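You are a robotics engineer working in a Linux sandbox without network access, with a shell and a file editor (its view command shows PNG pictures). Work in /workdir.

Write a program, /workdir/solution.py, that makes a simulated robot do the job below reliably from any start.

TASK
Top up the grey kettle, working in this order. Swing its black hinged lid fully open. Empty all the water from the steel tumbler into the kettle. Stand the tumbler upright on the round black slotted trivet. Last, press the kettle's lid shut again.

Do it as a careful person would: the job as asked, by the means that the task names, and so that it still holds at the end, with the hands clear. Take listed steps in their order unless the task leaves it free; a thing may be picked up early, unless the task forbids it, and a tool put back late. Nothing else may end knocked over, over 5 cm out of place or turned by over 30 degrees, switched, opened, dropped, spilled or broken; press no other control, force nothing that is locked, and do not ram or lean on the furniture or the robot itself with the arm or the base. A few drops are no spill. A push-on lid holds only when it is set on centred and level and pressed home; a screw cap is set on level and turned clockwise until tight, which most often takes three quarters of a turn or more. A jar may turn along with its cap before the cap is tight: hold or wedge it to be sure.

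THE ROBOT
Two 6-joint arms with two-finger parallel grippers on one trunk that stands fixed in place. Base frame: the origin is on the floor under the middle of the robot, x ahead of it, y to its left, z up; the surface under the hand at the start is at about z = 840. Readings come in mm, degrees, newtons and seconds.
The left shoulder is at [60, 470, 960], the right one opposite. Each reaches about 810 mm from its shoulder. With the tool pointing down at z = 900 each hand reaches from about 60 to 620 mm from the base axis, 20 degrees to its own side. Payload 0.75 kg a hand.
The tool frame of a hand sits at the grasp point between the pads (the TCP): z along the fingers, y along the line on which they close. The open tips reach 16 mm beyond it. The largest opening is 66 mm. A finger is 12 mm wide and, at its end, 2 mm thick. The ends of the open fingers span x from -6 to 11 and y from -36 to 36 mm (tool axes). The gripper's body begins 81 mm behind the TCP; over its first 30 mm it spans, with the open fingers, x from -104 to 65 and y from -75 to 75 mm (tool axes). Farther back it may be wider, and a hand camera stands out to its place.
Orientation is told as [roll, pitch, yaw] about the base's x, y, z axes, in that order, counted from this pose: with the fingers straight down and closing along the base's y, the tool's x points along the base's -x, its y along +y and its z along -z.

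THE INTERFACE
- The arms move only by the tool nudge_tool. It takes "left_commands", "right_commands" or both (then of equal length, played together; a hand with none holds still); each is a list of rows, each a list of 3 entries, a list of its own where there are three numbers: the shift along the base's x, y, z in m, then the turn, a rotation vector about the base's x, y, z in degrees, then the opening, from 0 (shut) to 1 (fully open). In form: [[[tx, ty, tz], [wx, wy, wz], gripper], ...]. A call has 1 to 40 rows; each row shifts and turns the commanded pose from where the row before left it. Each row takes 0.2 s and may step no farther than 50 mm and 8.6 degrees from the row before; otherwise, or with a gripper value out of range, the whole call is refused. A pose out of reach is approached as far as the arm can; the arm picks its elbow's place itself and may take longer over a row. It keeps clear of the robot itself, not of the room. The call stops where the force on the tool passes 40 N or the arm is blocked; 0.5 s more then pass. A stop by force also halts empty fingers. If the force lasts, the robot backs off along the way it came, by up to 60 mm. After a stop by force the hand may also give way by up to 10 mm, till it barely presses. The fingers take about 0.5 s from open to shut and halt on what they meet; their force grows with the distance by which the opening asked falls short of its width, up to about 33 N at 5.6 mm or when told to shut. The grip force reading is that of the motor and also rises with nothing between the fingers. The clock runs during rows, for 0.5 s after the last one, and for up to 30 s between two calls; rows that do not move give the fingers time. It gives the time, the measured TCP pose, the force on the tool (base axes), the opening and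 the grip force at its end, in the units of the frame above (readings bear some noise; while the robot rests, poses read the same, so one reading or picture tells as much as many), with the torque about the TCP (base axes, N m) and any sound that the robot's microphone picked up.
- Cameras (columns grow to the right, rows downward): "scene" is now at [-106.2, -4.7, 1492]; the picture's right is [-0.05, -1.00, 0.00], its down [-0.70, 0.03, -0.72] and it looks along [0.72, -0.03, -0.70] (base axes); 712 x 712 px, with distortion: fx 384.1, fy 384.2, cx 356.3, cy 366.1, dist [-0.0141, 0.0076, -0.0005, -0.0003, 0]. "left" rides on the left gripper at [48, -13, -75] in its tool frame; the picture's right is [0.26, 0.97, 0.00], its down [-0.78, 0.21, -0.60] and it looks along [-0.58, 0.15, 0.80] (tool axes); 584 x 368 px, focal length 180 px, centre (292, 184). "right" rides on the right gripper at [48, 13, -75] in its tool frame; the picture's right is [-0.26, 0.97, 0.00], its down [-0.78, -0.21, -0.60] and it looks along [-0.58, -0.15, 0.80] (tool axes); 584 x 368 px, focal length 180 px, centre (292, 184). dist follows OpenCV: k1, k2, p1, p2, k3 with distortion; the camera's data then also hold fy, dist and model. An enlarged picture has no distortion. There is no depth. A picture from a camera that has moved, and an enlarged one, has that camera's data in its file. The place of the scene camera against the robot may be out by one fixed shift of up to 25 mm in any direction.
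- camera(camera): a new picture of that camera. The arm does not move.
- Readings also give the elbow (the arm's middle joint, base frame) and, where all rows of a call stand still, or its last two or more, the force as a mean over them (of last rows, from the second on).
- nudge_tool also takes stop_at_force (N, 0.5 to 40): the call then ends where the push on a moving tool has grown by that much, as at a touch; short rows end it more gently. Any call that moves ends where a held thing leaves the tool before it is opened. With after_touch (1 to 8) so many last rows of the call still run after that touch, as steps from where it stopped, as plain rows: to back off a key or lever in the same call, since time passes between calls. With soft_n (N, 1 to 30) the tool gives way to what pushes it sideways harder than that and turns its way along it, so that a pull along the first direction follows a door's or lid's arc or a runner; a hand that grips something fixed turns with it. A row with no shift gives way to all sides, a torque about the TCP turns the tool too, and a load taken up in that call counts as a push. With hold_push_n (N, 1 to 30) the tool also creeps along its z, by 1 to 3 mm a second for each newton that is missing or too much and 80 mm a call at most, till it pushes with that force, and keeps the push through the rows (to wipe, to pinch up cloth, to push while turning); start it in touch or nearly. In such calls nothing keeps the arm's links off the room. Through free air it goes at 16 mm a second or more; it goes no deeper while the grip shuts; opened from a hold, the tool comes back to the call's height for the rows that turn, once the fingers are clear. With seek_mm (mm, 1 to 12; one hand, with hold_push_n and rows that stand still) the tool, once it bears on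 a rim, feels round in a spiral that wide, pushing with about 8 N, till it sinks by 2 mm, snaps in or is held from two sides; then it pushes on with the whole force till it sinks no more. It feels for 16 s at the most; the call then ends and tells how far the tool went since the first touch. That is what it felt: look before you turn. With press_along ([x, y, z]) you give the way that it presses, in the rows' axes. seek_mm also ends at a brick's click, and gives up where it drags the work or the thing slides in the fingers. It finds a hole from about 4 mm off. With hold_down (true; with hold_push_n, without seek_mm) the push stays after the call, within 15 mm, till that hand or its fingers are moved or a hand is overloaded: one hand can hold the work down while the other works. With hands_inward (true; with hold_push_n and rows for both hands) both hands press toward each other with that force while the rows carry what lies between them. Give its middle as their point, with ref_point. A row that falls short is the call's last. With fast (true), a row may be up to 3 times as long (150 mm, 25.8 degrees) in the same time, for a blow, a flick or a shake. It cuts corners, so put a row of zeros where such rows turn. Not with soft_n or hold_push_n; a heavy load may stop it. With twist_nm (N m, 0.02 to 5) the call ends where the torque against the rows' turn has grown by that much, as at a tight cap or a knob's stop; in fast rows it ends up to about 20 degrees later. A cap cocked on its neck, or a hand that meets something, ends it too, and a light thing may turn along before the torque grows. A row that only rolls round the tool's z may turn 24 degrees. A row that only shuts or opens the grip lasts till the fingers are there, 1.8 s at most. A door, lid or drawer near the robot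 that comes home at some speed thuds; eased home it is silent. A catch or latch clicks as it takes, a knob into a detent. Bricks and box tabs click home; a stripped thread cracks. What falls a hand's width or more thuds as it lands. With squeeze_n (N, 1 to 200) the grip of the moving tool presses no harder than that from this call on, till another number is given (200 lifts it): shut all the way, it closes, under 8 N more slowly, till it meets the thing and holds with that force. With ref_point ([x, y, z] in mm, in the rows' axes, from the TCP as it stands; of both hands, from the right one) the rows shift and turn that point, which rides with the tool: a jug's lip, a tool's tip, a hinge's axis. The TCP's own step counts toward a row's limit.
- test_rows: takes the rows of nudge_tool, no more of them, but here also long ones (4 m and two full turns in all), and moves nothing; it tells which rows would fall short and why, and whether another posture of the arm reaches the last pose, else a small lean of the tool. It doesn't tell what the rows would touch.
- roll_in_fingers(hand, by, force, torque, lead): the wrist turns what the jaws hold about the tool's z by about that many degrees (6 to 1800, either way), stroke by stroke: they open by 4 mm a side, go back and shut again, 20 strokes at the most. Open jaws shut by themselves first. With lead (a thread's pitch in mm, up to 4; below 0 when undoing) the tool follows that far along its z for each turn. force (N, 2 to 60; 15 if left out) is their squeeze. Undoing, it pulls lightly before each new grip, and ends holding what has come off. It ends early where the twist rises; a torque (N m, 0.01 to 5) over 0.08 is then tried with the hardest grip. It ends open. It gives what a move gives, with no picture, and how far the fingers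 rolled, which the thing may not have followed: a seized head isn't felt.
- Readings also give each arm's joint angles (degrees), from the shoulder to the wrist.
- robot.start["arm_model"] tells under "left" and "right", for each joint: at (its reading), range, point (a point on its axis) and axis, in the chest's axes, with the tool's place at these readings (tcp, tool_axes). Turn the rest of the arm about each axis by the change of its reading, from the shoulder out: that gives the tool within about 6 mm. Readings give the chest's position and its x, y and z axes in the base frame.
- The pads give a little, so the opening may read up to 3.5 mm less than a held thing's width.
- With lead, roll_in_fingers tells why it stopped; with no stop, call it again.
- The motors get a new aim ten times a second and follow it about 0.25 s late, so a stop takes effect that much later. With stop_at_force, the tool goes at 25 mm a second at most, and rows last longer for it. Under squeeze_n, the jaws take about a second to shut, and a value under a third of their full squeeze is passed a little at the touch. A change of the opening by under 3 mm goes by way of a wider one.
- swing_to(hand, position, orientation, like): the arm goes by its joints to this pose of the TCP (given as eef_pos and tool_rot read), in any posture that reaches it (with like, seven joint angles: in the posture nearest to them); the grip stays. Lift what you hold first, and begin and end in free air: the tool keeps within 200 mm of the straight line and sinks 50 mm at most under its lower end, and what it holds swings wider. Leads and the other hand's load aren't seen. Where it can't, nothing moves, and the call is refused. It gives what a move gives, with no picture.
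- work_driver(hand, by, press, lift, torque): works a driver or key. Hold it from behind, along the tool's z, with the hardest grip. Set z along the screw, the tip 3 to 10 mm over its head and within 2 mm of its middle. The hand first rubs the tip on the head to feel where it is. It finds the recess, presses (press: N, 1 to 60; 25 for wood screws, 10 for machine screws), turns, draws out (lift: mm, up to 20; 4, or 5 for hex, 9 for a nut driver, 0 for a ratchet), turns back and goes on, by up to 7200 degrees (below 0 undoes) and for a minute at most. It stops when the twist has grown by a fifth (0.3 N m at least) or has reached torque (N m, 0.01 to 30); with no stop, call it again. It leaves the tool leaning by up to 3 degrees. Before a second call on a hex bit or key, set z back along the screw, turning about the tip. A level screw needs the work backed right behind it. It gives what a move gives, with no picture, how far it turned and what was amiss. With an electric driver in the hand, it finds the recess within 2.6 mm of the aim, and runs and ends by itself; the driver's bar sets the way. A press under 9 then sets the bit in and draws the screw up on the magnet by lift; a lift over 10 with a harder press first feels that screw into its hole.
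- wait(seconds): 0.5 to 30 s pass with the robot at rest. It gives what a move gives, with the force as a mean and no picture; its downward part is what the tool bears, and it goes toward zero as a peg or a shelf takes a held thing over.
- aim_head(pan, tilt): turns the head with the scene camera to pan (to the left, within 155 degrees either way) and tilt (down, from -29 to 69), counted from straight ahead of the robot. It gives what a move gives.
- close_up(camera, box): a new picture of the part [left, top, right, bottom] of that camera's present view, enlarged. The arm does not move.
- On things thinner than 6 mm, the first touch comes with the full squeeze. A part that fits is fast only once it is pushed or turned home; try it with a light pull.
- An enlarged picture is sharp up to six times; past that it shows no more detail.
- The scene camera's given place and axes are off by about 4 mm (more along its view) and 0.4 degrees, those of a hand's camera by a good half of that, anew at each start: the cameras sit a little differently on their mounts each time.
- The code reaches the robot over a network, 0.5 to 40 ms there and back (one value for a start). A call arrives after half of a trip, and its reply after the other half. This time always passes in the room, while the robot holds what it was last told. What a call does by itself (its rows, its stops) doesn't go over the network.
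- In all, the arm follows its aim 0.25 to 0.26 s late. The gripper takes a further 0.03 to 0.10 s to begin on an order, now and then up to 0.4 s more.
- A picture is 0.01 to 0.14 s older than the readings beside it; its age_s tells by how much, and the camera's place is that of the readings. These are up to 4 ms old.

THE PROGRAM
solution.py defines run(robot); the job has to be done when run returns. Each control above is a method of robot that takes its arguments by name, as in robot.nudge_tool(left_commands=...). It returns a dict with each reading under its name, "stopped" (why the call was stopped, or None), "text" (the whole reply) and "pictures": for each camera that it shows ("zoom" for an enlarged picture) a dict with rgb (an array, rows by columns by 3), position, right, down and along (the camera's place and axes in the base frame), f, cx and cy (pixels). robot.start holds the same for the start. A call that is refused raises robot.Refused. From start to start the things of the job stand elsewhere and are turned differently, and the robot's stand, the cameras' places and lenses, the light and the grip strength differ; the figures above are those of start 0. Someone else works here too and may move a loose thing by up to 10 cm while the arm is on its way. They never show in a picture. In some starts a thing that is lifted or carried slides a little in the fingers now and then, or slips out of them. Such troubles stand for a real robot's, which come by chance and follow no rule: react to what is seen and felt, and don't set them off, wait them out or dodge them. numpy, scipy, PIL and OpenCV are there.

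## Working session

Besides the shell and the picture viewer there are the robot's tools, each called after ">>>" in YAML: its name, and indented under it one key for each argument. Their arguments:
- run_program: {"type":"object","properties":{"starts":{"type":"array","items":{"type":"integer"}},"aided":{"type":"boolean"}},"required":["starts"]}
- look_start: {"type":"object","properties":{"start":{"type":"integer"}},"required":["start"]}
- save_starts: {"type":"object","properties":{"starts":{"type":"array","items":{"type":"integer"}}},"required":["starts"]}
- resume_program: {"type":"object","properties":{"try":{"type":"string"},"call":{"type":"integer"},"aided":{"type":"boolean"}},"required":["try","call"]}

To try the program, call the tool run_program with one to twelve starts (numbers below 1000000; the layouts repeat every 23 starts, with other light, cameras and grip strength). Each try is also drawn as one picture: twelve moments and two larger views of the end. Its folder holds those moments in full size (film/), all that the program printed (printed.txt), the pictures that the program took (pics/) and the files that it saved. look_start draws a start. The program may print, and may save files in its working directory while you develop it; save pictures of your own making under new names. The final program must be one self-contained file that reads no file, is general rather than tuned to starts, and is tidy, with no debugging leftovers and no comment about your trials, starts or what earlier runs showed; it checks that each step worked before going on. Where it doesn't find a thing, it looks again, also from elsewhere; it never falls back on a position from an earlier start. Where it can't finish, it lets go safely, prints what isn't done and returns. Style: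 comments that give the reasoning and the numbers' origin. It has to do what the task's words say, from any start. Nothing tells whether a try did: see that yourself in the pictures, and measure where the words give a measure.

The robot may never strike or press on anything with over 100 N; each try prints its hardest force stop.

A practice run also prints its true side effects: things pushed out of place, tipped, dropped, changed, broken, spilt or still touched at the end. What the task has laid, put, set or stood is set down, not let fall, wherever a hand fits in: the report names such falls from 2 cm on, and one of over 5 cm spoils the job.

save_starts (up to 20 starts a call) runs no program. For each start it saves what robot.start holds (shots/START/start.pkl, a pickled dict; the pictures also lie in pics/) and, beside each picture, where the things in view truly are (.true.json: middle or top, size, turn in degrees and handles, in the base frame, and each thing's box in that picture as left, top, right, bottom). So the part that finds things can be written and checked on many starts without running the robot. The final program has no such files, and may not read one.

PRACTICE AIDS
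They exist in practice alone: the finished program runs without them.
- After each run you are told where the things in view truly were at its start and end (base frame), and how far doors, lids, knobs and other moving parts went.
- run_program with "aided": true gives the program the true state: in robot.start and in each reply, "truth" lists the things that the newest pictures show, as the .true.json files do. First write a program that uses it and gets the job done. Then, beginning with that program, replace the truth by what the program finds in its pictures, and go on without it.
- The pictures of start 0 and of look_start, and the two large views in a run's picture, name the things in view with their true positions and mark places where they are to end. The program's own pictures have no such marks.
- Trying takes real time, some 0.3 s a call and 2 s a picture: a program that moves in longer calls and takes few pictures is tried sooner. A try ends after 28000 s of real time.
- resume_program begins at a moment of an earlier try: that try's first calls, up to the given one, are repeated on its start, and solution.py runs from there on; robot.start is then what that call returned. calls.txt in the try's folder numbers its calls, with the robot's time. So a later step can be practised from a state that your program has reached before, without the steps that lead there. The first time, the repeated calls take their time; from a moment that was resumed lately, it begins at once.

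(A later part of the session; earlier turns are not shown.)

```bash
cd /workdir && cat src/20_arm.py src/30_calibration.py
```

```text
# ------------------------------------------------------------------ the arms

# Link sizes and joint ranges as robot.start["arm_model"] gives them. The joints are waist,
# shoulder, elbow, forearm roll, wrist pitch and hand roll; at zero all links point up.
UPPER_ARM = np.array([59.6, 0.0, 300.0])
FOREARM, HAND = 300.0, 199.7
FOOT = np.array([0.0, 0.0, -127.0])         # the arm's mounting plate, from the shoulder
# The ranges keep 5 degrees off the stops. The elbow stays bent by 35 degrees, because on a
# straighter arm the joints' friction alone reads as a force near the 40 N that ends a move.
JOINT_LOW = np.array([-170.0, -99, 35, -165, -100, -168])
JOINT_HIGH = np.array([170.0, 65, 170, 165, 121, 168])
OPENING = 66.0
TOOL_DOWN = np.diag([-1.0, 1, -1])          # the tool's axes where its orientation reads zero


def arm_links(q):
    """Elbow, wrist, TCP (all from the shoulder) and tool axes at these joint angles."""
    waist = rot_z(q[..., 0])
    elbow = apply(waist @ rot_y(q[..., 1]), UPPER_ARM)
    forearm = waist @ rot_y(q[..., 1] + q[..., 2])
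    wrist = elbow + FOREARM * forearm[..., 2]
    tool = forearm @ rot_z(q[..., 3]) @ rot_y(q[..., 4]) @ rot_z(q[..., 5])
    return elbow, wrist, wrist + HAND * tool[..., 2], tool


def arm_joints(tcp, tool, roll):
    """The elbow-up joint angles for a pose, with the forearm rolled least from `roll`.

    At a straight wrist the forearm's roll is undetermined. Within about 2 degrees of that it
    is left as it was, which costs less than a degree of the tool's direction.
    """
    wrist = tcp - HAND * tool[..., 2]
    upper, reach = norm(UPPER_ARM), norm(wrist)
    kink = atan2(UPPER_ARM[0], UPPER_ARM[2])
    waist = atan2(wrist[..., 1], wrist[..., 0])
    shoulder = (atan2(norm(wrist[..., :2]), wrist[..., 2]) - kink
                - acos((reach ** 2 + upper ** 2 - FOREARM ** 2) / (2 * reach * upper)))
    elbow = acos((reach ** 2 - upper ** 2 - FOREARM ** 2) / (2 * upper * FOREARM)) + kink
    m = inv(rot_z(waist) @ rot_y(shoulder + elbow)) @ tool
    bend = (1 - m[..., 2, 2] ** 2) ** 2
    change = wrap(2 * (atan2(m[..., 1, 2], m[..., 0, 2]) - roll)) / 2
    roll = roll + change * bend / (bend + sin(2) ** 4)
    m = rot_z(-roll) @ m
    pitch = atan2(m[..., 0, 2], m[..., 2, 2])
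    m = rot_y(-pitch) @ m
    return np.stack([waist, shoulder, elbow, roll, pitch, atan2(m[..., 1, 0], m[..., 0, 0])], -1)


def in_range(q):
    return ((q > JOINT_LOW) & (q < JOINT_HIGH)).all(-1)


class Arm:
    """One arm: where its hand truly is, and moves that make up for friction and sag.

    The readings are off by a fixed error in each joint's zero, a lean of the mounting plate
    and the seat of the hand camera. These are unknown at first and are set by Calibration.
    """

    def __init__(self, robot, side):
        self.robot, self.side = robot, side
        self.sign = 1 if side == "right" else -1
        self.mirror = np.array([self.sign, 1, 1, self.sign, 1, self.sign])
        self.shoulder = np.array([60.0, -470.0 * self.sign, 960.0])
        self.zeros, self.lean, self.base = np.zeros(6), np.eye(3), self.shoulder
        self.seat = np.zeros(6)
        self.grip = 1.0
        self.load = 0.0                     # kg in the fingers
        self.way = np.zeros(6)              # the way that each joint last moved
        self.take(robot.start)
        self.home = self.aim = self.q
        self.command = self.q + self.lead(self.q, self.way)
        self.bias = np.zeros(6)             # what the commands need beyond their lead

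    def set_errors(self, errors):
        self.zeros, self.seat = errors[:6], errors[11:]
        self.lean = rot([errors[6], errors[7], 0])
        self.base = self.shoulder + FOOT - self.lean @ FOOT + errors[8:11]

    def take(self, reply):
        """Note the readings of a reply."""
        self.q = np.delete(np.array(reply[self.side + "_joint angles"], float), 2) * self.mirror
        turn = Rotation.from_euler("xyz", reply[self.side + "_tool_rot"], degrees=True)
        self.reading = (self.q, np.array(reply[self.side + "_eef_pos"], float),
                        turn.as_matrix() @ TOOL_DOWN)
        self.opening = reply[self.side + "_opening"]
        self.force = np.array(reply[self.side + "_force"], float)
        self.reply = reply

    # -- true poses

    def links(self, q):
        """True elbow, wrist, TCP and tool axes at these joint readings."""
        *points, tool = arm_links(q + self.zeros)
        return [self.base + apply(self.lean, point) for point in points] + [self.lean @ tool]

    def pose(self, reading=None):
        """The true TCP and tool axes. The pose reading is finer than the joint readings."""
        q, tcp, tool = reading or self.reading
        _, _, told_tcp, told_tool = arm_links(q)
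        _, _, true_tcp, true_tool = self.links(q)
        turn = true_tool @ told_tool.T
        return true_tcp + turn @ (tcp - self.shoulder - told_tcp), turn @ tool

    def true_view(self, view, reading):
        """A picture of the hand camera with the camera where it truly was."""
        _, told_tcp, told_tool = reading
        tcp, tool = self.pose(reading)
        position = tcp + tool @ (told_tool.T @ (view.position - told_tcp) + self.seat[:3])
        axes = tool @ rot(self.seat[3:]) @ told_tool.T @ view.axes
        return View(view.rgb, position, axes, view.focal, view.centre)

    def axes(self, point, pitch, slant=0.0, roll=0.0):
        """Tool axes that point from the shoulder toward the point, pitched down, slanted to
        the left and rolled. With no slant the forearm needn't roll, so the wrist can pass
        through its straight, singular posture."""
        local = apply(self.lean.T, point - self.base)
        heading = atan2(local[..., 1], local[..., 0]) + slant
        return self.lean @ rot_z(heading) @ rot_y(pitch + 90.0) @ rot_z(roll)

    def joints(self, tcp, tool, near=None):
        """Joint readings for a true pose, with the forearm rolled little or as in near."""
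        roll = 0.0 if near is None else near[..., 3] + self.zeros[3]
        return arm_joints(apply(self.lean.T, tcp - self.base), self.lean.T @ tool, roll) - self.zeros

    def joint_path(self, tcps, tools, near=None):
        """Joint readings along poses (first axis), each wrist posture near the one before."""
        path = []
        for tcp, tool in zip(tcps, tools):
            near = self.joints(tcp, tool, near)
            path.append(near)

    # -- moving

    def lead(self, q, way):
        """How far the command must be ahead of each joint to move it that way.

        Stepping the joints to and fro shows it: going up, the shoulder trails by 0.3 degrees
        for each N m that it bears and the elbow by 0.15; going down they trail by 0.35 and
        0.1 degrees, and the other joints trail by about 0.1 either way. Besides, the shoulder
        hangs 0.5 degrees below its command and the elbow 0.15.
        """
        elbow, wrist, tcp, _ = [norm(point[:2]) / 1000 for point in arm_links(q)]
        at_elbow = 9.81 * (1.25 * (wrist - elbow) + 0.4 * (tcp - wrist) + self.load * (tcp - elbow))
        at_shoulder = at_elbow + 9.81 * (2.1 + self.load) * elbow * np.sign(q[1] + 11.2)
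        forward = np.array([0.1, 0.35, 0.1, 0.1, 0.1, 0.1])
        backward = -np.array([0.1, 0.3 * max(at_shoulder, 1), 0.15 * at_elbow, 0.1, 0.1, 0.1])
        return (forward + backward) / 2 + way * (forward - backward) / 2 - [0, 0.5, 0.15, 0, 0, 0]

    def learn(self):
        """Take the error at rest in free air for a fault of the lead, and aim anew from here.

        The limits are the largest such faults. They keep a blocked hand from pushing ever harder.
        """
        limit = np.array([0.5, 0.8, 0.8, 2, 2, 2])
        self.bias = np.clip(self.command - self.q - self.lead(self.q, self.way), -limit, limit)
        self.aim = self.q

    def finish(self, reply):
        """Note how a move ended, and raise a Setback if it did not get there."""
        self.take(reply)
        stray = norm(arm_links(self.q)[2] - arm_links(self.aim)[2])
        if reply["stopped"] or stray > 40 or abs(self.q - self.aim).max() > 40:
            self.aim, self.command, self.bias = self.q, self.q + self.lead(self.q, 0), np.zeros(6)
            raise Setback(f"the {self.side} arm did not get there ({reply['stopped']})")

    def swing(self, path):
        """Go straight in the joints through these postures. Rows are no good for changing the
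        posture, since they can stall at a straight wrist. Short legs keep swing_to on the line."""
        for goal in path:
            legs = int(np.ceil(abs((goal - self.q) / [45, 45, 45, 90, 70, 180]).max() - 0.01))
            for q in np.linspace(self.q, goal, legs + 1)[1:]:
                self.way = np.where(abs(q - self.q) > 0.5, np.sign(q - self.q), self.way)
                command = q + self.lead(q, self.way)
                _, _, tcp, tool = arm_links(command)
                turn = Rotation.from_matrix(tool @ TOOL_DOWN).as_euler("xyz", degrees=True)
                try:
                    reply = self.robot.swing_to(
                        hand=self.side, position=(self.shoulder + tcp).tolist(),
                        orientation=turn.tolist(), like=np.insert(command * self.mirror, 2, 0).tolist())
                except self.robot.Refused as refusal:
                    raise Setback(f"the {self.side} arm cannot swing there ({refusal})")
                self.aim, self.command, self.bias = q, command, np.zeros(6)
                self.finish(reply)

    def send(self, steps, rest=1, relaxed=False, **options):
        """One call from the last aim through these joint readings."""
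        commands, last = [self.command], self.aim
        for q in steps:
            moves = abs(q - last) > 0.06    # less than that is the readings' rounding
            self.way = np.where(moves, np.sign(q - last), self.way) * (not relaxed)
            last = np.where(moves, q, last)
            commands.append(q + self.lead(q, self.way) + self.bias)
        self.aim, self.command = steps[-1], commands[-1]
        _, _, tcps, tools = arm_links(np.array(commands))
        rows = []
        for shift, turn in zip(np.diff(tcps, axis=0), rotvec(tools[1:] @ inv(tools[:-1]))):
            parts = int(max(norm(shift) / 48, norm(turn) / 8.4)) + 1
            rows += [[(shift / parts / 1000).tolist(), (turn / parts).tolist(), self.grip]] * parts
        rows += [[[0, 0, 0], [0, 0, 0], self.grip]] * rest
        self.finish(self.robot.nudge_tool(**{self.side + "_commands": rows}, **options))

    def follow(self, path, pace, touching=False):
        """Go along a joint path at pace = (mm, degrees) a row, easing in and out."""
        if not touching:
            self.learn()
        path = np.vstack([self.aim, path])
        _, _, tcps, tools = arm_links(path)
        length = np.maximum(norm(np.diff(tcps, axis=0)) / pace[0],
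                            norm(rotvec(tools[1:] @ inv(tools[:-1]))) / pace[1])
        length = np.maximum(length, abs(np.diff(path, axis=0)).max(1) / 10)
        along = np.r_[0, np.cumsum(length + 1e-6)]
        # A call has 40 rows at most and ends at rest, so each part is eased by itself.
        ends = np.linspace(0, along[-1], int(along[-1] / 34) + 2)
        for start, end in zip(ends, ends[1:]):
            count = int(np.ceil(end - start + min(2, end - start)))
            speed = np.minimum(np.minimum(np.arange(count), np.arange(count)[::-1]) + 1, 3)
            marks = start + (end - start) * np.cumsum(speed) / speed.sum()
            self.send(np.array([np.interp(marks, along, q) for q in path.T]).T)

    def move(self, poses, pace, touching=False):
        """Go through true poses = (TCPs, tool axes)."""
        self.follow(self.joint_path(*poses, near=self.q), pace, touching)

    def settle(self, tcp, tool, within=1.2, tries=5):
        """Work off what is left of the error at a true pose."""
        for _ in range(tries):
            now_tcp, now_tool = self.pose()
            # A degree counts as 1.5 mm. The damping keeps a straight wrist from rolling.
            error = np.r_[tcp - now_tcp, 1.5 * rotvec(tool @ now_tool.T)]
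            if norm(error[:3]) < within and norm(error[3:]) < 1.2 * within:
                break
            _, _, tcps, tools = self.links(self.q + np.vstack([np.zeros(6), np.eye(6)]))
            jacobian = np.vstack([(tcps[1:] - tcps[0]).T, 1.5 * rotvec(tools[1:] @ tools[0].T).T])
            step = np.linalg.solve(jacobian.T @ jacobian + 0.05 * np.eye(6), jacobian.T @ error)
            self.learn()
            self.send([self.q + 0.85 * step])

    def set_grip(self, opening, **options):
        self.grip = float(np.clip(opening / OPENING, 0, 1))
        self.send([self.aim], rest=6, **options)

    def relax(self):
        """Stop pushing: aim at where the arm is, midway within the play of its friction."""
        self.send([self.q], relaxed=True)

# ------------------------------------------------------------------ calibration

CELL = 2.0                                  # about the size of the counter's finest speckles
GRID = vec(*np.meshgrid(np.arange(140, 860, CELL), np.arange(-700, 700, CELL), indexing="ij"),
           COUNTER)
# What the open fingers hide in the left hand's picture; the right one is its mirror image.
FINGER_OUTLINES = [[[0, 118], [242, 120], [240, 160], [150, 320], [100, 368], [0, 368]],
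                   [[338, 152], [365, 150], [540, 218], [584, 258], [584, 368], [383, 368]]]


def speckles(brightness, valid):
    """The counter's pattern at sizes from 2 to 10 mm, free of light and shade."""
    weight = valid.astype(np.float32)

    def smooth(cells):
        return (cv2.GaussianBlur(brightness * weight, (0, 0), cells)
                / (cv2.GaussianBlur(weight, (0, 0), cells) + 1e-6))

    return np.clip(smooth(1) - smooth(5), -0.15, 0.15) * weight


def peak_offset(before, peak, after):
    """Where the parabola through three neighbouring values has its top."""
    return 0.5 * (before - after) / min(before - 2 * peak + after, -1e-9)


class Calibration:
    """Finds the errors of both arms and all three cameras from the speckled counter.

    The scene camera's pictures make a map of the bare counter. Patches of it are found again
    in the hand cameras' pictures, taken in various postures, and one least-squares fit then
    brings all the sightings into agreement, which leaves errors of about a millimetre.
    """

    # The size to be expected of each error, from the robot's description: the scene camera's
    # place and axes; for each arm its joint zeros, lean and place, and the camera's seat.
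    SPREAD = np.r_[[10] * 3, [0.5] * 3,
                   np.tile(np.r_[1.5, 0.6, 0.6, 4, 2, 3, 0.4, 0.4, [4] * 3, [2] * 3, [0.25] * 3], 2)]

    def __init__(self, arms):
        self.arms = arms
        self.errors = np.zeros(len(self.SPREAD))
        self.sightings = []

    def make_map(self, views, hulls):
        """Map the counter from scene pictures, leaving out the things with these hulls."""
        self.scene = views[0]
        seen = [view.shows(GRID) for view in views]
        count = np.sum(seen, 0)
        brightness = (sum(view.sample(view.brightness(0.8), GRID) * shown
                          for view, shown in zip(views, seen)) / np.maximum(count, 1))
        brightness = brightness.astype(np.float32)
        # The counter is dark, with weak edges. Anything else lies off its plane.
        smooth = cv2.GaussianBlur(brightness, (0, 0), 1.5)
        usual = np.median(brightness[(count > 0) & (abs(GRID[..., 0] - 420) < 180)])
        other = (smooth > usual + 0.75) | (np.hypot(*np.gradient(smooth)) > 0.1) | (count == 0)
        other = cv2.morphologyEx(other.astype(np.uint8), cv2.MORPH_CLOSE, np.ones((9, 9), np.uint8))
        _, labels, stats, _ = cv2.connectedComponentsWithStats(other)
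        other = ((labels > 0) & (stats[labels, cv2.CC_STAT_AREA] > 60)).astype(np.uint8)
        for hull in hulls:
            shadow = self.scene.on_level(self.scene.pixel(hull), COUNTER)
            cells = ((shadow - GRID[0, 0])[:, 1::-1] / CELL).astype(np.int32)
            cv2.fillConvexPoly(other, cv2.convexHull(cells), 1)
        bare = 1 - cv2.dilate(other, np.ones((5, 5), np.uint8))
        # The cupboards below the counter's front edge show as strips nearer than x = 260.
        _, labels, stats, middles = cv2.connectedComponentsWithStats(bare)
        keep = (stats[:, cv2.CC_STAT_AREA] > 1500) & (GRID[0, 0, 0] + CELL * middles[:, 1] > 260)
        self.bare = keep[labels] & (labels > 0)
        self.map = speckles(brightness, self.bare)

    def patches(self, view, free, half, search):
        """Map points and the pixels at which the view shows them, by patch correlation."""
        ray = GRID - view.position
        footprint = view.depth(GRID) * norm(ray) / abs(ray[..., 2]) / view.focal
        valid = view.shows(GRID) & (view.sample(free, GRID) > 0.99) & (footprint < 9)
        pattern = speckles(view.sample(view.brightness(0.4), GRID), valid)
        usable = cv2.erode((valid & self.bare).astype(np.uint8),
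                           np.ones((2 * half - 6,) * 2, np.uint8))
        reach = half + search
        points, pixels = [], []
        for i, j in np.argwhere(usable[reach:-reach:9, reach:-reach:9]) * 9 + reach:
            score = cv2.matchTemplate(self.map[i - reach:i + reach + 1, j - reach:j + reach + 1],
                                      pattern[i - half:i + half + 1, j - half:j + half + 1],
                                      cv2.TM_CCOEFF_NORMED)
            a, b = np.unravel_index(score.argmax(), score.shape)
            if score[a, b] > 0.5 and 0 < a < 2 * search and 0 < b < 2 * search:
                shift = [a + peak_offset(*score[a - 1:a + 2, b]) - search,
                         b + peak_offset(*score[a, b - 1:b + 2]) - search, 0]
                points.append(GRID[i, j] + CELL * np.array(shift))
                pixels.append(view.pixel(GRID[i, j]))
        return np.array(points), np.array(pixels)

    def sight(self, arm):
        """Take a picture with the open hand and keep its matches. Gives whether it served."""
        told = View.of(arm.robot.camera(camera=arm.side)["pictures"][arm.side])
        free = np.ones(told.rgb.shape[:2], np.float32)
        cv2.fillPoly(free, [np.array(outline) for outline in FINGER_OUTLINES], 0)
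        free = free if arm.side == "left" else free[:, ::-1].copy()
        view, error = arm.true_view(told, arm.reading), np.zeros(6)
        # First a wide search (6 degrees at 500 mm), then narrow ones from the pose so found.
        for half, search, tolerance in ((16, 30, 3.0), (12, 5, 1.2), (12, 3, 0.8)):
            points, pixels = self.patches(view.moved(error), free, half, search)
            if len(points) < 15:
                return False

            def misfit(e):
                return np.r_[(view.moved(e).pixel(points) - pixels).ravel(), e[:3] / 30, e[3:] / 10]

            for scale in (1.5 * tolerance, 0.5 * tolerance):
                error = least_squares(misfit, error, loss="cauchy", f_scale=scale).x
        good = np.flatnonzero(norm(view.moved(error).pixel(points) - pixels) < 0.8)
        if len(good) < max(25, 0.6 * len(points)):
            return False
        good = good[np.linspace(0, len(good) - 1, min(len(good), 30)).astype(int)]
        self.sightings.append((arm, arm.reading, told, self.scene.pixel(points[good]), pixels[good]))
        return True

    def use(self, errors):
        self.errors = errors
        for arm, part in zip(self.arms, np.split(errors[6:], 2)):
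            arm.set_errors(part)

    def misfits(self, errors):
        """For each sighting, how many pixels its matches are off with these errors."""
        self.use(errors)
        scene = self.scene.moved(errors[:6])
        return [(arm.true_view(told, reading).pixel(scene.on_level(mapped, COUNTER)) - pixels).ravel()
                for arm, reading, told, mapped, pixels in self.sightings]

    def solve(self):
        """Fit all errors to the sightings, dropping those that have matched a wrong place."""
        def weighed(errors):
            # Matches are good to 0.3 pixels. Worse ones count by their size, not its square.
            off = np.concatenate(self.misfits(errors)) / 0.3
            return np.r_[off / (1 + off ** 2 / 4) ** 0.25, errors / self.SPREAD]

        while self.sightings:
            fit = least_squares(weighed, self.errors, x_scale=self.SPREAD, ftol=1e-5)
            off = [np.median(abs(part)) for part in self.misfits(fit.x)]
            if max(off) < 1.2:
                return
            del self.sightings[np.argmax(off)]

    def count(self, arm):
        return sum(sighting[0] is arm for sighting in self.sightings)
```

```bash
cd /workdir && cat src/40_shapes.py src/60_eyes.py
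```

```text
# ------------------------------------------------------------------ shapes
# All sizes are measured in enlarged pictures from the calibrated cameras. A thing gives its
# distance from points, for planning, and its outline, for finding it in a picture. An outline
# is a list of curves with a point every 5 mm or so, NaN where hidden. A thing made from arrays
# stands for many guesses, and its curves then have one more axis in front.

def box_points(x, y, z, step):
    """Points on the faces of a box with these ranges."""
    axes = [np.linspace(low, high, int((high - low) / step) + 2) for low, high in (x, y, z)]
    points = vec(*np.meshgrid(*axes)).reshape(-1, 3)
    return points[((points == points.min(0)) | (points == points.max(0))).any(1)]


# In tool axes: rail, wrist, the housing on top and its post, and the hand camera underneath.
HAND_PARTS = [box_points((-22, 22), (-75, 75), (-110, -81), 23),
              box_points((-26, 26), (-28, 28), (-215, -120), 30),
              box_points((-104, -56), (-22, 22), (-137, -88), 25),
              box_points((-55, -25), (-10, 10), (-125, -105), 31),
              box_points((30, 65), (-24, 24), (-95, -74), 25)]
# Cross sections of a finger: z, its span in x, and its inner and outer face beyond the opening.
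FINGER = np.array([[17, -2, 8, 0, 2], [8, -5, 9, 0, 5], [0, -7, 10, 1, 8], [-10, -11, 12, 1, 12],
                   [-20, -14, 13, 2, 16], [-32, -19, 15, 2, 21], [-45, -24, 22, 3, 27],
                   [-58, -28, 28, 4, 29], [-72, -20, 20, 4, 29]], float)


def fingers(opening):
    return [np.array([[x, side * (opening / 2 + y), z] for z, low, high, inner, outer in FINGER
                      for x in (low, (low + high) / 2, high) for y in (inner, outer)])
            for side in (-1, 1)]


def hand_points(opening):
    return np.vstack(fingers(opening) + HAND_PARTS)


def to_rod(points, start, end, radius):
    start, run = np.asarray(start, float), np.subtract(end, start)
    share = np.clip((points - start) @ run / (run @ run), 0, 1)
    return norm(points - start - share[..., None] * run) - radius


def to_prism(*beyond):
    """The distance to a solid, from how far a point is beyond each of its crossing bounds."""
    beyond = np.stack(np.broadcast_arrays(*beyond), -1)
    return norm(np.maximum(beyond, 0)) + np.minimum(beyond.max(-1), 0)


def cone_sides(eye, low, high, count):
    """The two sides of a cone about the z axis between two (height, radius), as seen from the
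    eye, and the angles between which it faces the eye."""
    (z0, r0), (z1, r1) = low, high
    half = acos((r0 + (r1 - r0) / (z1 - z0) * (eye[..., 2] - z0)) / norm(eye[..., :2]))
    facing = atan2(eye[..., 1], eye[..., 0]) + np.array([-half, half])
    z, radius = np.linspace(low, high, count).T
    return [vec(radius * cos(angle), radius * sin(angle), z) for angle in facing[..., None]], facing


def shown(where, curve):
    return np.where(np.asarray(where)[..., None], curve, np.nan)


class Kettle:
    """Its own axes start on the counter under the middle of its body, with x to the spout."""

    RIM, RIM_RADIUS, FOOT_RADIUS = 198.0, 60.0, 80.0
    HINGE = np.array([-61.5, 0, 199])
    KNOB, KNOB_RADIUS = np.array([13.0, 0, 224]), 12.0
    LID_RADIUS, LID_FRONT, LID_UNDER, LID_TOP = 59.0, 42.0, 192.0, 209.0
    OPEN = 82.0                             # the hinge's stop
    HANDLE = np.array([[-58.0, 0, 178], [-104, 0, 180], [-123, 0, 160], [-126, 0, 59],
                       [-107, 0, 42], [-75, 0, 37]])

    def __init__(self, x, y, heading=0.0, lid=0.0):
        self.place, self.heading, self.lid = vec(x, y, COUNTER), heading, lid
        self.axes = rot_z(heading)

    def numbers(self):
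        return np.r_[self.place[:2], self.heading, self.lid]

    def world(self, points):
        return self.place + np.asarray(points, float) @ self.axes.T

    def on_lid(self, points, lid):
        """Where points of the shut lid (kettle's axes) are when it is open by that angle."""
        return self.world(self.HINGE + apply(rot_y(-np.asarray(lid, float)), points - self.HINGE))

    def lid_axes(self, lid):
        return self.axes @ rot_y(-np.asarray(lid, float))

    def hull(self):
        return self.world(np.vstack([arc(88, 0, 24), arc(66, 215, 24), [[86, 0, 200]],
                                     self.HANDLE + [-16, 14, 12], self.HANDLE + [-16, -14, 12]]))

    def window(self):
        """The middle and the reach of a close look at it."""
        return self.place + 140 * UP, 200

    def radius(self, height):
        return np.interp(height, [0, self.RIM], [self.FOOT_RADIUS, self.RIM_RADIUS])

    def to_body(self, points):
        p = (points - self.place) @ self.axes
        parts = [to_prism(norm(p[..., :2]) - self.radius(p[..., 2]), p[..., 2] - self.RIM),
                 to_rod(p, (50, 0, 186), (69, 0, 186), 11),         # spout
                 to_rod(p, (-38, 65, 22), (-56, 97, 22), 20)]       # switch
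        parts += [to_rod(p, a, b, 12) for a, b in zip(self.HANDLE, self.HANDLE[1:])]
        return np.min(parts, 0)

    def to_lid(self, points, lid, knob=True):
        p = (points - self.world(self.HINGE)) @ self.lid_axes(lid) + self.HINGE
        radius = norm(p[..., :2])
        dome = self.LID_TOP - 6 * np.minimum(radius / self.LID_RADIUS, 1) ** 2
        distance = to_prism(np.maximum(radius - self.LID_RADIUS, p[..., 0] - self.LID_FRONT),
                            np.maximum(p[..., 2] - dome, self.LID_UNDER - p[..., 2]))
        if knob:
            distance = np.minimum(distance, to_rod(p, self.KNOB - 12 * UP, self.KNOB - 3 * UP,
                                                   self.KNOB_RADIUS + 1))
        return distance

    def distance(self, points):
        # The exact shape is slow to ask, and is only needed close by.
        distance = to_rod(points, self.world((-20, 0, 60)), self.world((-20, 0, 200)), 135)
        near = points[distance < 40]
        distance[distance < 40] = np.minimum(self.to_body(near), self.to_lid(near, self.lid))
        return distance

    def outline(self, eye, rough=False):
        """A rough outline is only what looks much the same at any heading."""
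        eye = apply(inv(self.axes), eye - self.place)
        sides, facing = cone_sides(eye, (27, 78.5), (187, 60.9), 28)
        spout = np.exp(-(np.linspace(-180, 180, 73) / 16) ** 2)
        curves = sides + [arc(78.4, 15.2, 40, *facing),             # the black foot's upper edge
                          arc(79.8, 2.4, 24, facing[0] + 35, facing[1] - 35),
                          arc(58.5 + 17.2 * spout, self.RIM - 2.8 * spout, 73, -180, 180)]
        if not rough:
            curves += self.handle_outline(eye) + self.lid_outline(eye)
        return [placed(curve, self.place, self.axes) for curve in curves]

    def handle_outline(self, eye):
        line = finer(self.HANDLE, 6)
        ray = eye[..., None, :] - line
        across = np.cross(np.gradient(line, axis=0), ray)
        # It is hidden where the ray to the eye leads through the body.
        share = np.clip(-(line * ray)[..., :2].sum(-1) / norm(ray[..., :2]) ** 2, 0, 1)
        nearest = line + share[..., None] * ray
        seen = norm(nearest[..., :2]) > self.radius(nearest[..., 2]) - 3
        seen |= nearest[..., 2] > self.RIM + 35
        return [shown(seen, line + side * across / norm(across)[..., None]) for side in (-11, 11)]

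    def lid_outline(self, eye):
        def edge(radius, front, z):
            corner = acos(front / radius)
            return [arc(radius, z, 46, corner, 360 - corner),
                    vec(front, np.linspace(-0.9, 0.9, 15) * radius * sin(corner), z)]

        toward = apply(rot_y(self.lid), eye - self.HINGE) + self.HINGE - self.KNOB
        rise = (toward[..., 2] / norm(toward))[..., None]
        curves = edge(self.LID_RADIUS, self.LID_FRONT, 199.5)
        curves += [shown(rise < 0, curve) for curve in edge(52.8, 37.6, self.LID_UNDER)]
        curves += [shown(rise > -0.3, self.KNOB + arc(11.3, 0, 21))]
        return [self.HINGE + (curve - self.HINGE) @ rot_y(self.lid) for curve in curves]


class Tumbler:
    HEIGHT, RIM_RADIUS = 95.0, 38.0
    PROFILE = np.array([[1, 26.2], [83, 33.4], [HEIGHT, RIM_RADIUS]])   # height and radius

    def __init__(self, x, y, z=COUNTER, axes=np.eye(3)):
        self.place, self.axes = vec(x, y, z), axes

    def numbers(self):
        return self.place[:2]

    @classmethod
    def radius(cls, height):
        return np.interp(height, *cls.PROFILE.T)

    @classmethod
    def points(cls):
        return np.vstack([arc(cls.radius(z), z, 17)[1:] for z in (0, 25, 50, 75, cls.HEIGHT)])

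    def hull(self):
        return placed(self.points() * [1.2, 1.2, 1], self.place, self.axes)

    def window(self):
        return self.place + 50 * UP, 130

    def distance(self, points):
        p = points - self.place
        return to_prism(norm(p[..., :2]) - self.radius(p[..., 2]), p[..., 2] - self.HEIGHT)

    def outline(self, eye, rough=False):
        eye = apply(inv(self.axes), eye - self.place)
        sides, facing = cone_sides(eye, *self.PROFILE[:2], 18)
        # The far half of an end shows only from beyond that end.
        whole = [facing[0], facing[0] + 360]
        curves = sides + [
            arc(self.RIM_RADIUS, self.HEIGHT, 48, *np.where(eye[..., 2] > self.HEIGHT, whole, facing)),
            arc(25.8, 1, 20, *np.where(eye[..., 2] < 0, whole, facing))]
        return [placed(curve, self.place, self.axes) for curve in curves]


class Trivet:
    HEIGHT, RADIUS = 18.0, 90.0

    def __init__(self, x, y):
        self.place = vec(x, y, COUNTER)

    def numbers(self):
        return self.place[:2]

    def hull(self):
        return self.place + np.vstack([arc(self.RADIUS + 10, z, 24) for z in (0, self.HEIGHT)])

    def window(self):
        return self.place, 140

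    def distance(self, points):
        p = points - self.place
        return to_prism(norm(p[..., :2]) - self.RADIUS, p[..., 2] - self.HEIGHT)

    def outline(self, eye, rough=False):
        """The outer and the inner edge of its ring."""
        return [self.place[..., None, :] + arc(radius, z, 73) for radius, z in ((89.2, 17), (82, 18))]


# ------------------------------------------------------------------ eyes

class Edges:
    """The way in which edges run at each pixel of a view, to match outlines against.

    Only an edge's direction counts, not its contrast, which varies with the light and with
    what the steel mirrors. The counter's speckles run every way and add up to nothing.
    """

    def __init__(self, view, solids):
        self.view = view
        log = np.log(cv2.GaussianBlur(view.rgb.astype(np.float32), (0, 0), 1.0) + 12)
        # Brightness and greenness: the black things differ from the counter mostly in tint.
        dy, dx = np.gradient(log @ np.float32([[1 / 3, -1], [1 / 3, 2], [1 / 3, -1]]), axis=(0, 1))
        xx, yy, xy = [(a * b).sum(2) for a, b in ((dx, dx), (dy, dy), (dx, dy))]
        free = np.ones(xx.shape, np.float32)
        for points in solids:
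            corners = view.pixel(points[view.depth(points) > 5]).astype(np.int32)
            if len(corners):
                cv2.fillConvexPoly(free, cv2.convexHull(corners), 0)
        # Cosine and sine of twice the direction; they fade out at the grain's 4 % a pixel.
        strength = xx + yy + 0.04 ** 2
        field = np.dstack([(yy - xx) / strength * free, -2 * xy / strength * free, free])
        self.blurred = functools.cache(lambda blur: cv2.GaussianBlur(field, (0, 0), blur))

    def match(self, curves, blur):
        """How many pieces of an outline lie on edges, and how many are in view. With the edges
        blurred by some mm, a rough guess matches too."""
        pixels = [self.view.pixel(curve) for curve in curves]
        middle = np.concatenate([p[..., 1:, :] + p[..., :-1, :] for p in pixels], -2) / 2 - 0.5
        dx, dy = np.nan_to_num(np.concatenate([np.diff(p, axis=-2) for p in pixels], -2)).T
        scale = self.view.focal / max(np.median(self.view.depth(curves[0])), 50)
        found = cv2.remap(self.blurred(round(max(blur * scale, 0.7), 1)),
                          np.nan_to_num(middle, nan=-9).astype(np.float32).reshape(-1, len(dx), 2),
                          None, cv2.INTER_LINEAR).reshape(middle.shape[:-1] + (3,)).T
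        along = (found[0] * (dx ** 2 - dy ** 2) + found[1] * 2 * dx * dy) / (dx ** 2 + dy ** 2 + 1e-9)
        return along.sum(0), found[2].sum(0)

    def score(self, thing, blur, rough=False):
        return self.match(thing.outline(self.view.position, rough), blur)[0]

    def quality(self, thing):
        """The share of the outline in view that lies on edges; None if too little is in view."""
        curves = thing.outline(self.view.position)
        matched, in_view = self.match(curves, 0.6)
        return matched / in_view if in_view > 0.25 * sum(map(len, curves)) else None


def refine(score, guess, sizes=(3, 1.5, 0.7, 0.3)):
    """Climb to the best score(guesses, blur) near a guess, in ever finer steps. A degree moves
    the outlines by about a millimetre, so all numbers take the same steps."""
    steps = np.array(choices(*[[0, -1, 1]] * len(guess)))
    for size in sizes:
        for _ in range(6):
            index = score(guess[:, None] + size * steps, max(size, 0.6)).argmax()
            guess = guess + size * steps[:, index]
            if index == 0:
                break
    return guess


class Eyes:
    # The true outline of a thing matches by 0.42 and more, a wrong one by 0.25 at most.
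    GOOD = 0.33

    def __init__(self, robot, arms, calibration):
        self.robot, self.arms, self.calibration = robot, arms, calibration
        self.scene = View.of(robot.start["pictures"]["scene"])

    # -- pictures

    def picture(self, arm):
        return View.of(self.robot.camera(camera=arm.side)["pictures"][arm.side])

    def enlarged(self, camera, wide, point, reach):
        """The part of a camera's wide view that shows so many mm round a point."""
        size = np.array(wide.rgb.shape[1::-1])
        half = min(reach * wide.focal / max(wide.depth(point), 50), size.min() / 2 - 1)
        middle = np.clip(wide.pixel(point), half, size - half)
        box = np.r_[middle - half, middle + half].astype(int).tolist()
        return View.of(self.robot.close_up(camera=camera, box=box)["pictures"]["zoom"])

    def counter(self):
        """Sharp pictures of the counter within the arms' reach, from the camera as it is told."""
        return [self.enlarged("scene", self.scene, vec(450, y, COUNTER), 330) for y in (250, -250)]

    def edges(self, told, owner=None, held=True):
        """The edges in a picture of the scene camera, or of the owner's hand camera, but for
        what the arms and the tumbler in a hand hide."""
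        solids = []
        for arm in self.arms:
            elbow, wrist, tcp, tool = arm.links(arm.q)
            parts = fingers(arm.opening) + ([] if arm is owner else HAND_PARTS)
            solids += [placed(part * [1.1, 1.05, 1], tcp, tool) for part in parts]
            if arm is not owner:
                joint = box_points(*[(-35, 35)] * 3, 100)
                solids += [np.vstack([elbow + joint, end + joint]) for end in (wrist, arm.base)]
            if arm.hold and held:
                solids.append(arm.hold.tumbler(tcp, tool).hull())
        return Edges(owner.true_view(told, owner.reading) if owner
                     else told.moved(self.calibration.errors[:6]), solids)

    # -- things

    def survey(self, owner=None):
        """Take in the whole workplace. Gives a function that finds a thing in it, or None."""
        camera, wide = (owner.side, self.picture(owner)) if owner else ("scene", self.scene)
        whole = self.edges(wide if owner else self.enlarged(camera, wide, vec(470, -40, 900), 500), owner)
        return functools.partial(self.find, whole, lambda point, reach: self.edges(
            self.enlarged(camera, wide, point, reach), owner))

    def find(self, whole, close_up, make):
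        """make(x, y) gives the thing at a place. It is tried all over the arms' reach, and the
        best three places are looked at closely."""
        xs, ys = np.arange(190.0, 740, 5), np.arange(-520.0, 500, 5)
        scores = np.array([whole.score(make(x, ys), 2.5, rough=True) for x in xs])
        for _ in range(3):
            i, j = np.unravel_index(scores.argmax(), scores.shape)
            scores[max(i - 6, 0):i + 7, max(j - 6, 0):j + 7] = -np.inf
            thing = make(xs[i], ys[j])
            edges = close_up(*thing.window())
            x, y = refine(lambda at, blur: edges.score(make(*at), blur, rough=True), thing.numbers()[:2])
            thing = self.turn_kettle(edges, x, y) if isinstance(thing, Kettle) else make(x, y)
            if (edges.quality(thing) or 0) > self.GOOD:
                return thing
        return None

    def turn_kettle(self, edges, x, y):
        """Find the heading and the lid's angle of a kettle that stands about here."""
        heading, lid = choices(np.arange(0, 360, 4), [0, 12, 25, 40, 55, 70, Kettle.OPEN])
        scores = edges.score(Kettle(x + 0 * lid, y, heading, lid), 2)
        # Edges run side by side here, so the fit may catch on a wrong one: several are tried.
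        fits = [refine(lambda guess, blur: edges.score(Kettle(*guess), blur),
                       np.r_[x, y, heading[i], lid[i]], sizes) for i in np.argsort(-scores)[:3]
                for sizes in ((3, 1.5, 0.7, 0.3), (1.2, 0.7, 0.3))]
        return Kettle(*max(fits, key=lambda fit: edges.score(Kettle(*fit), 0.6)))
```

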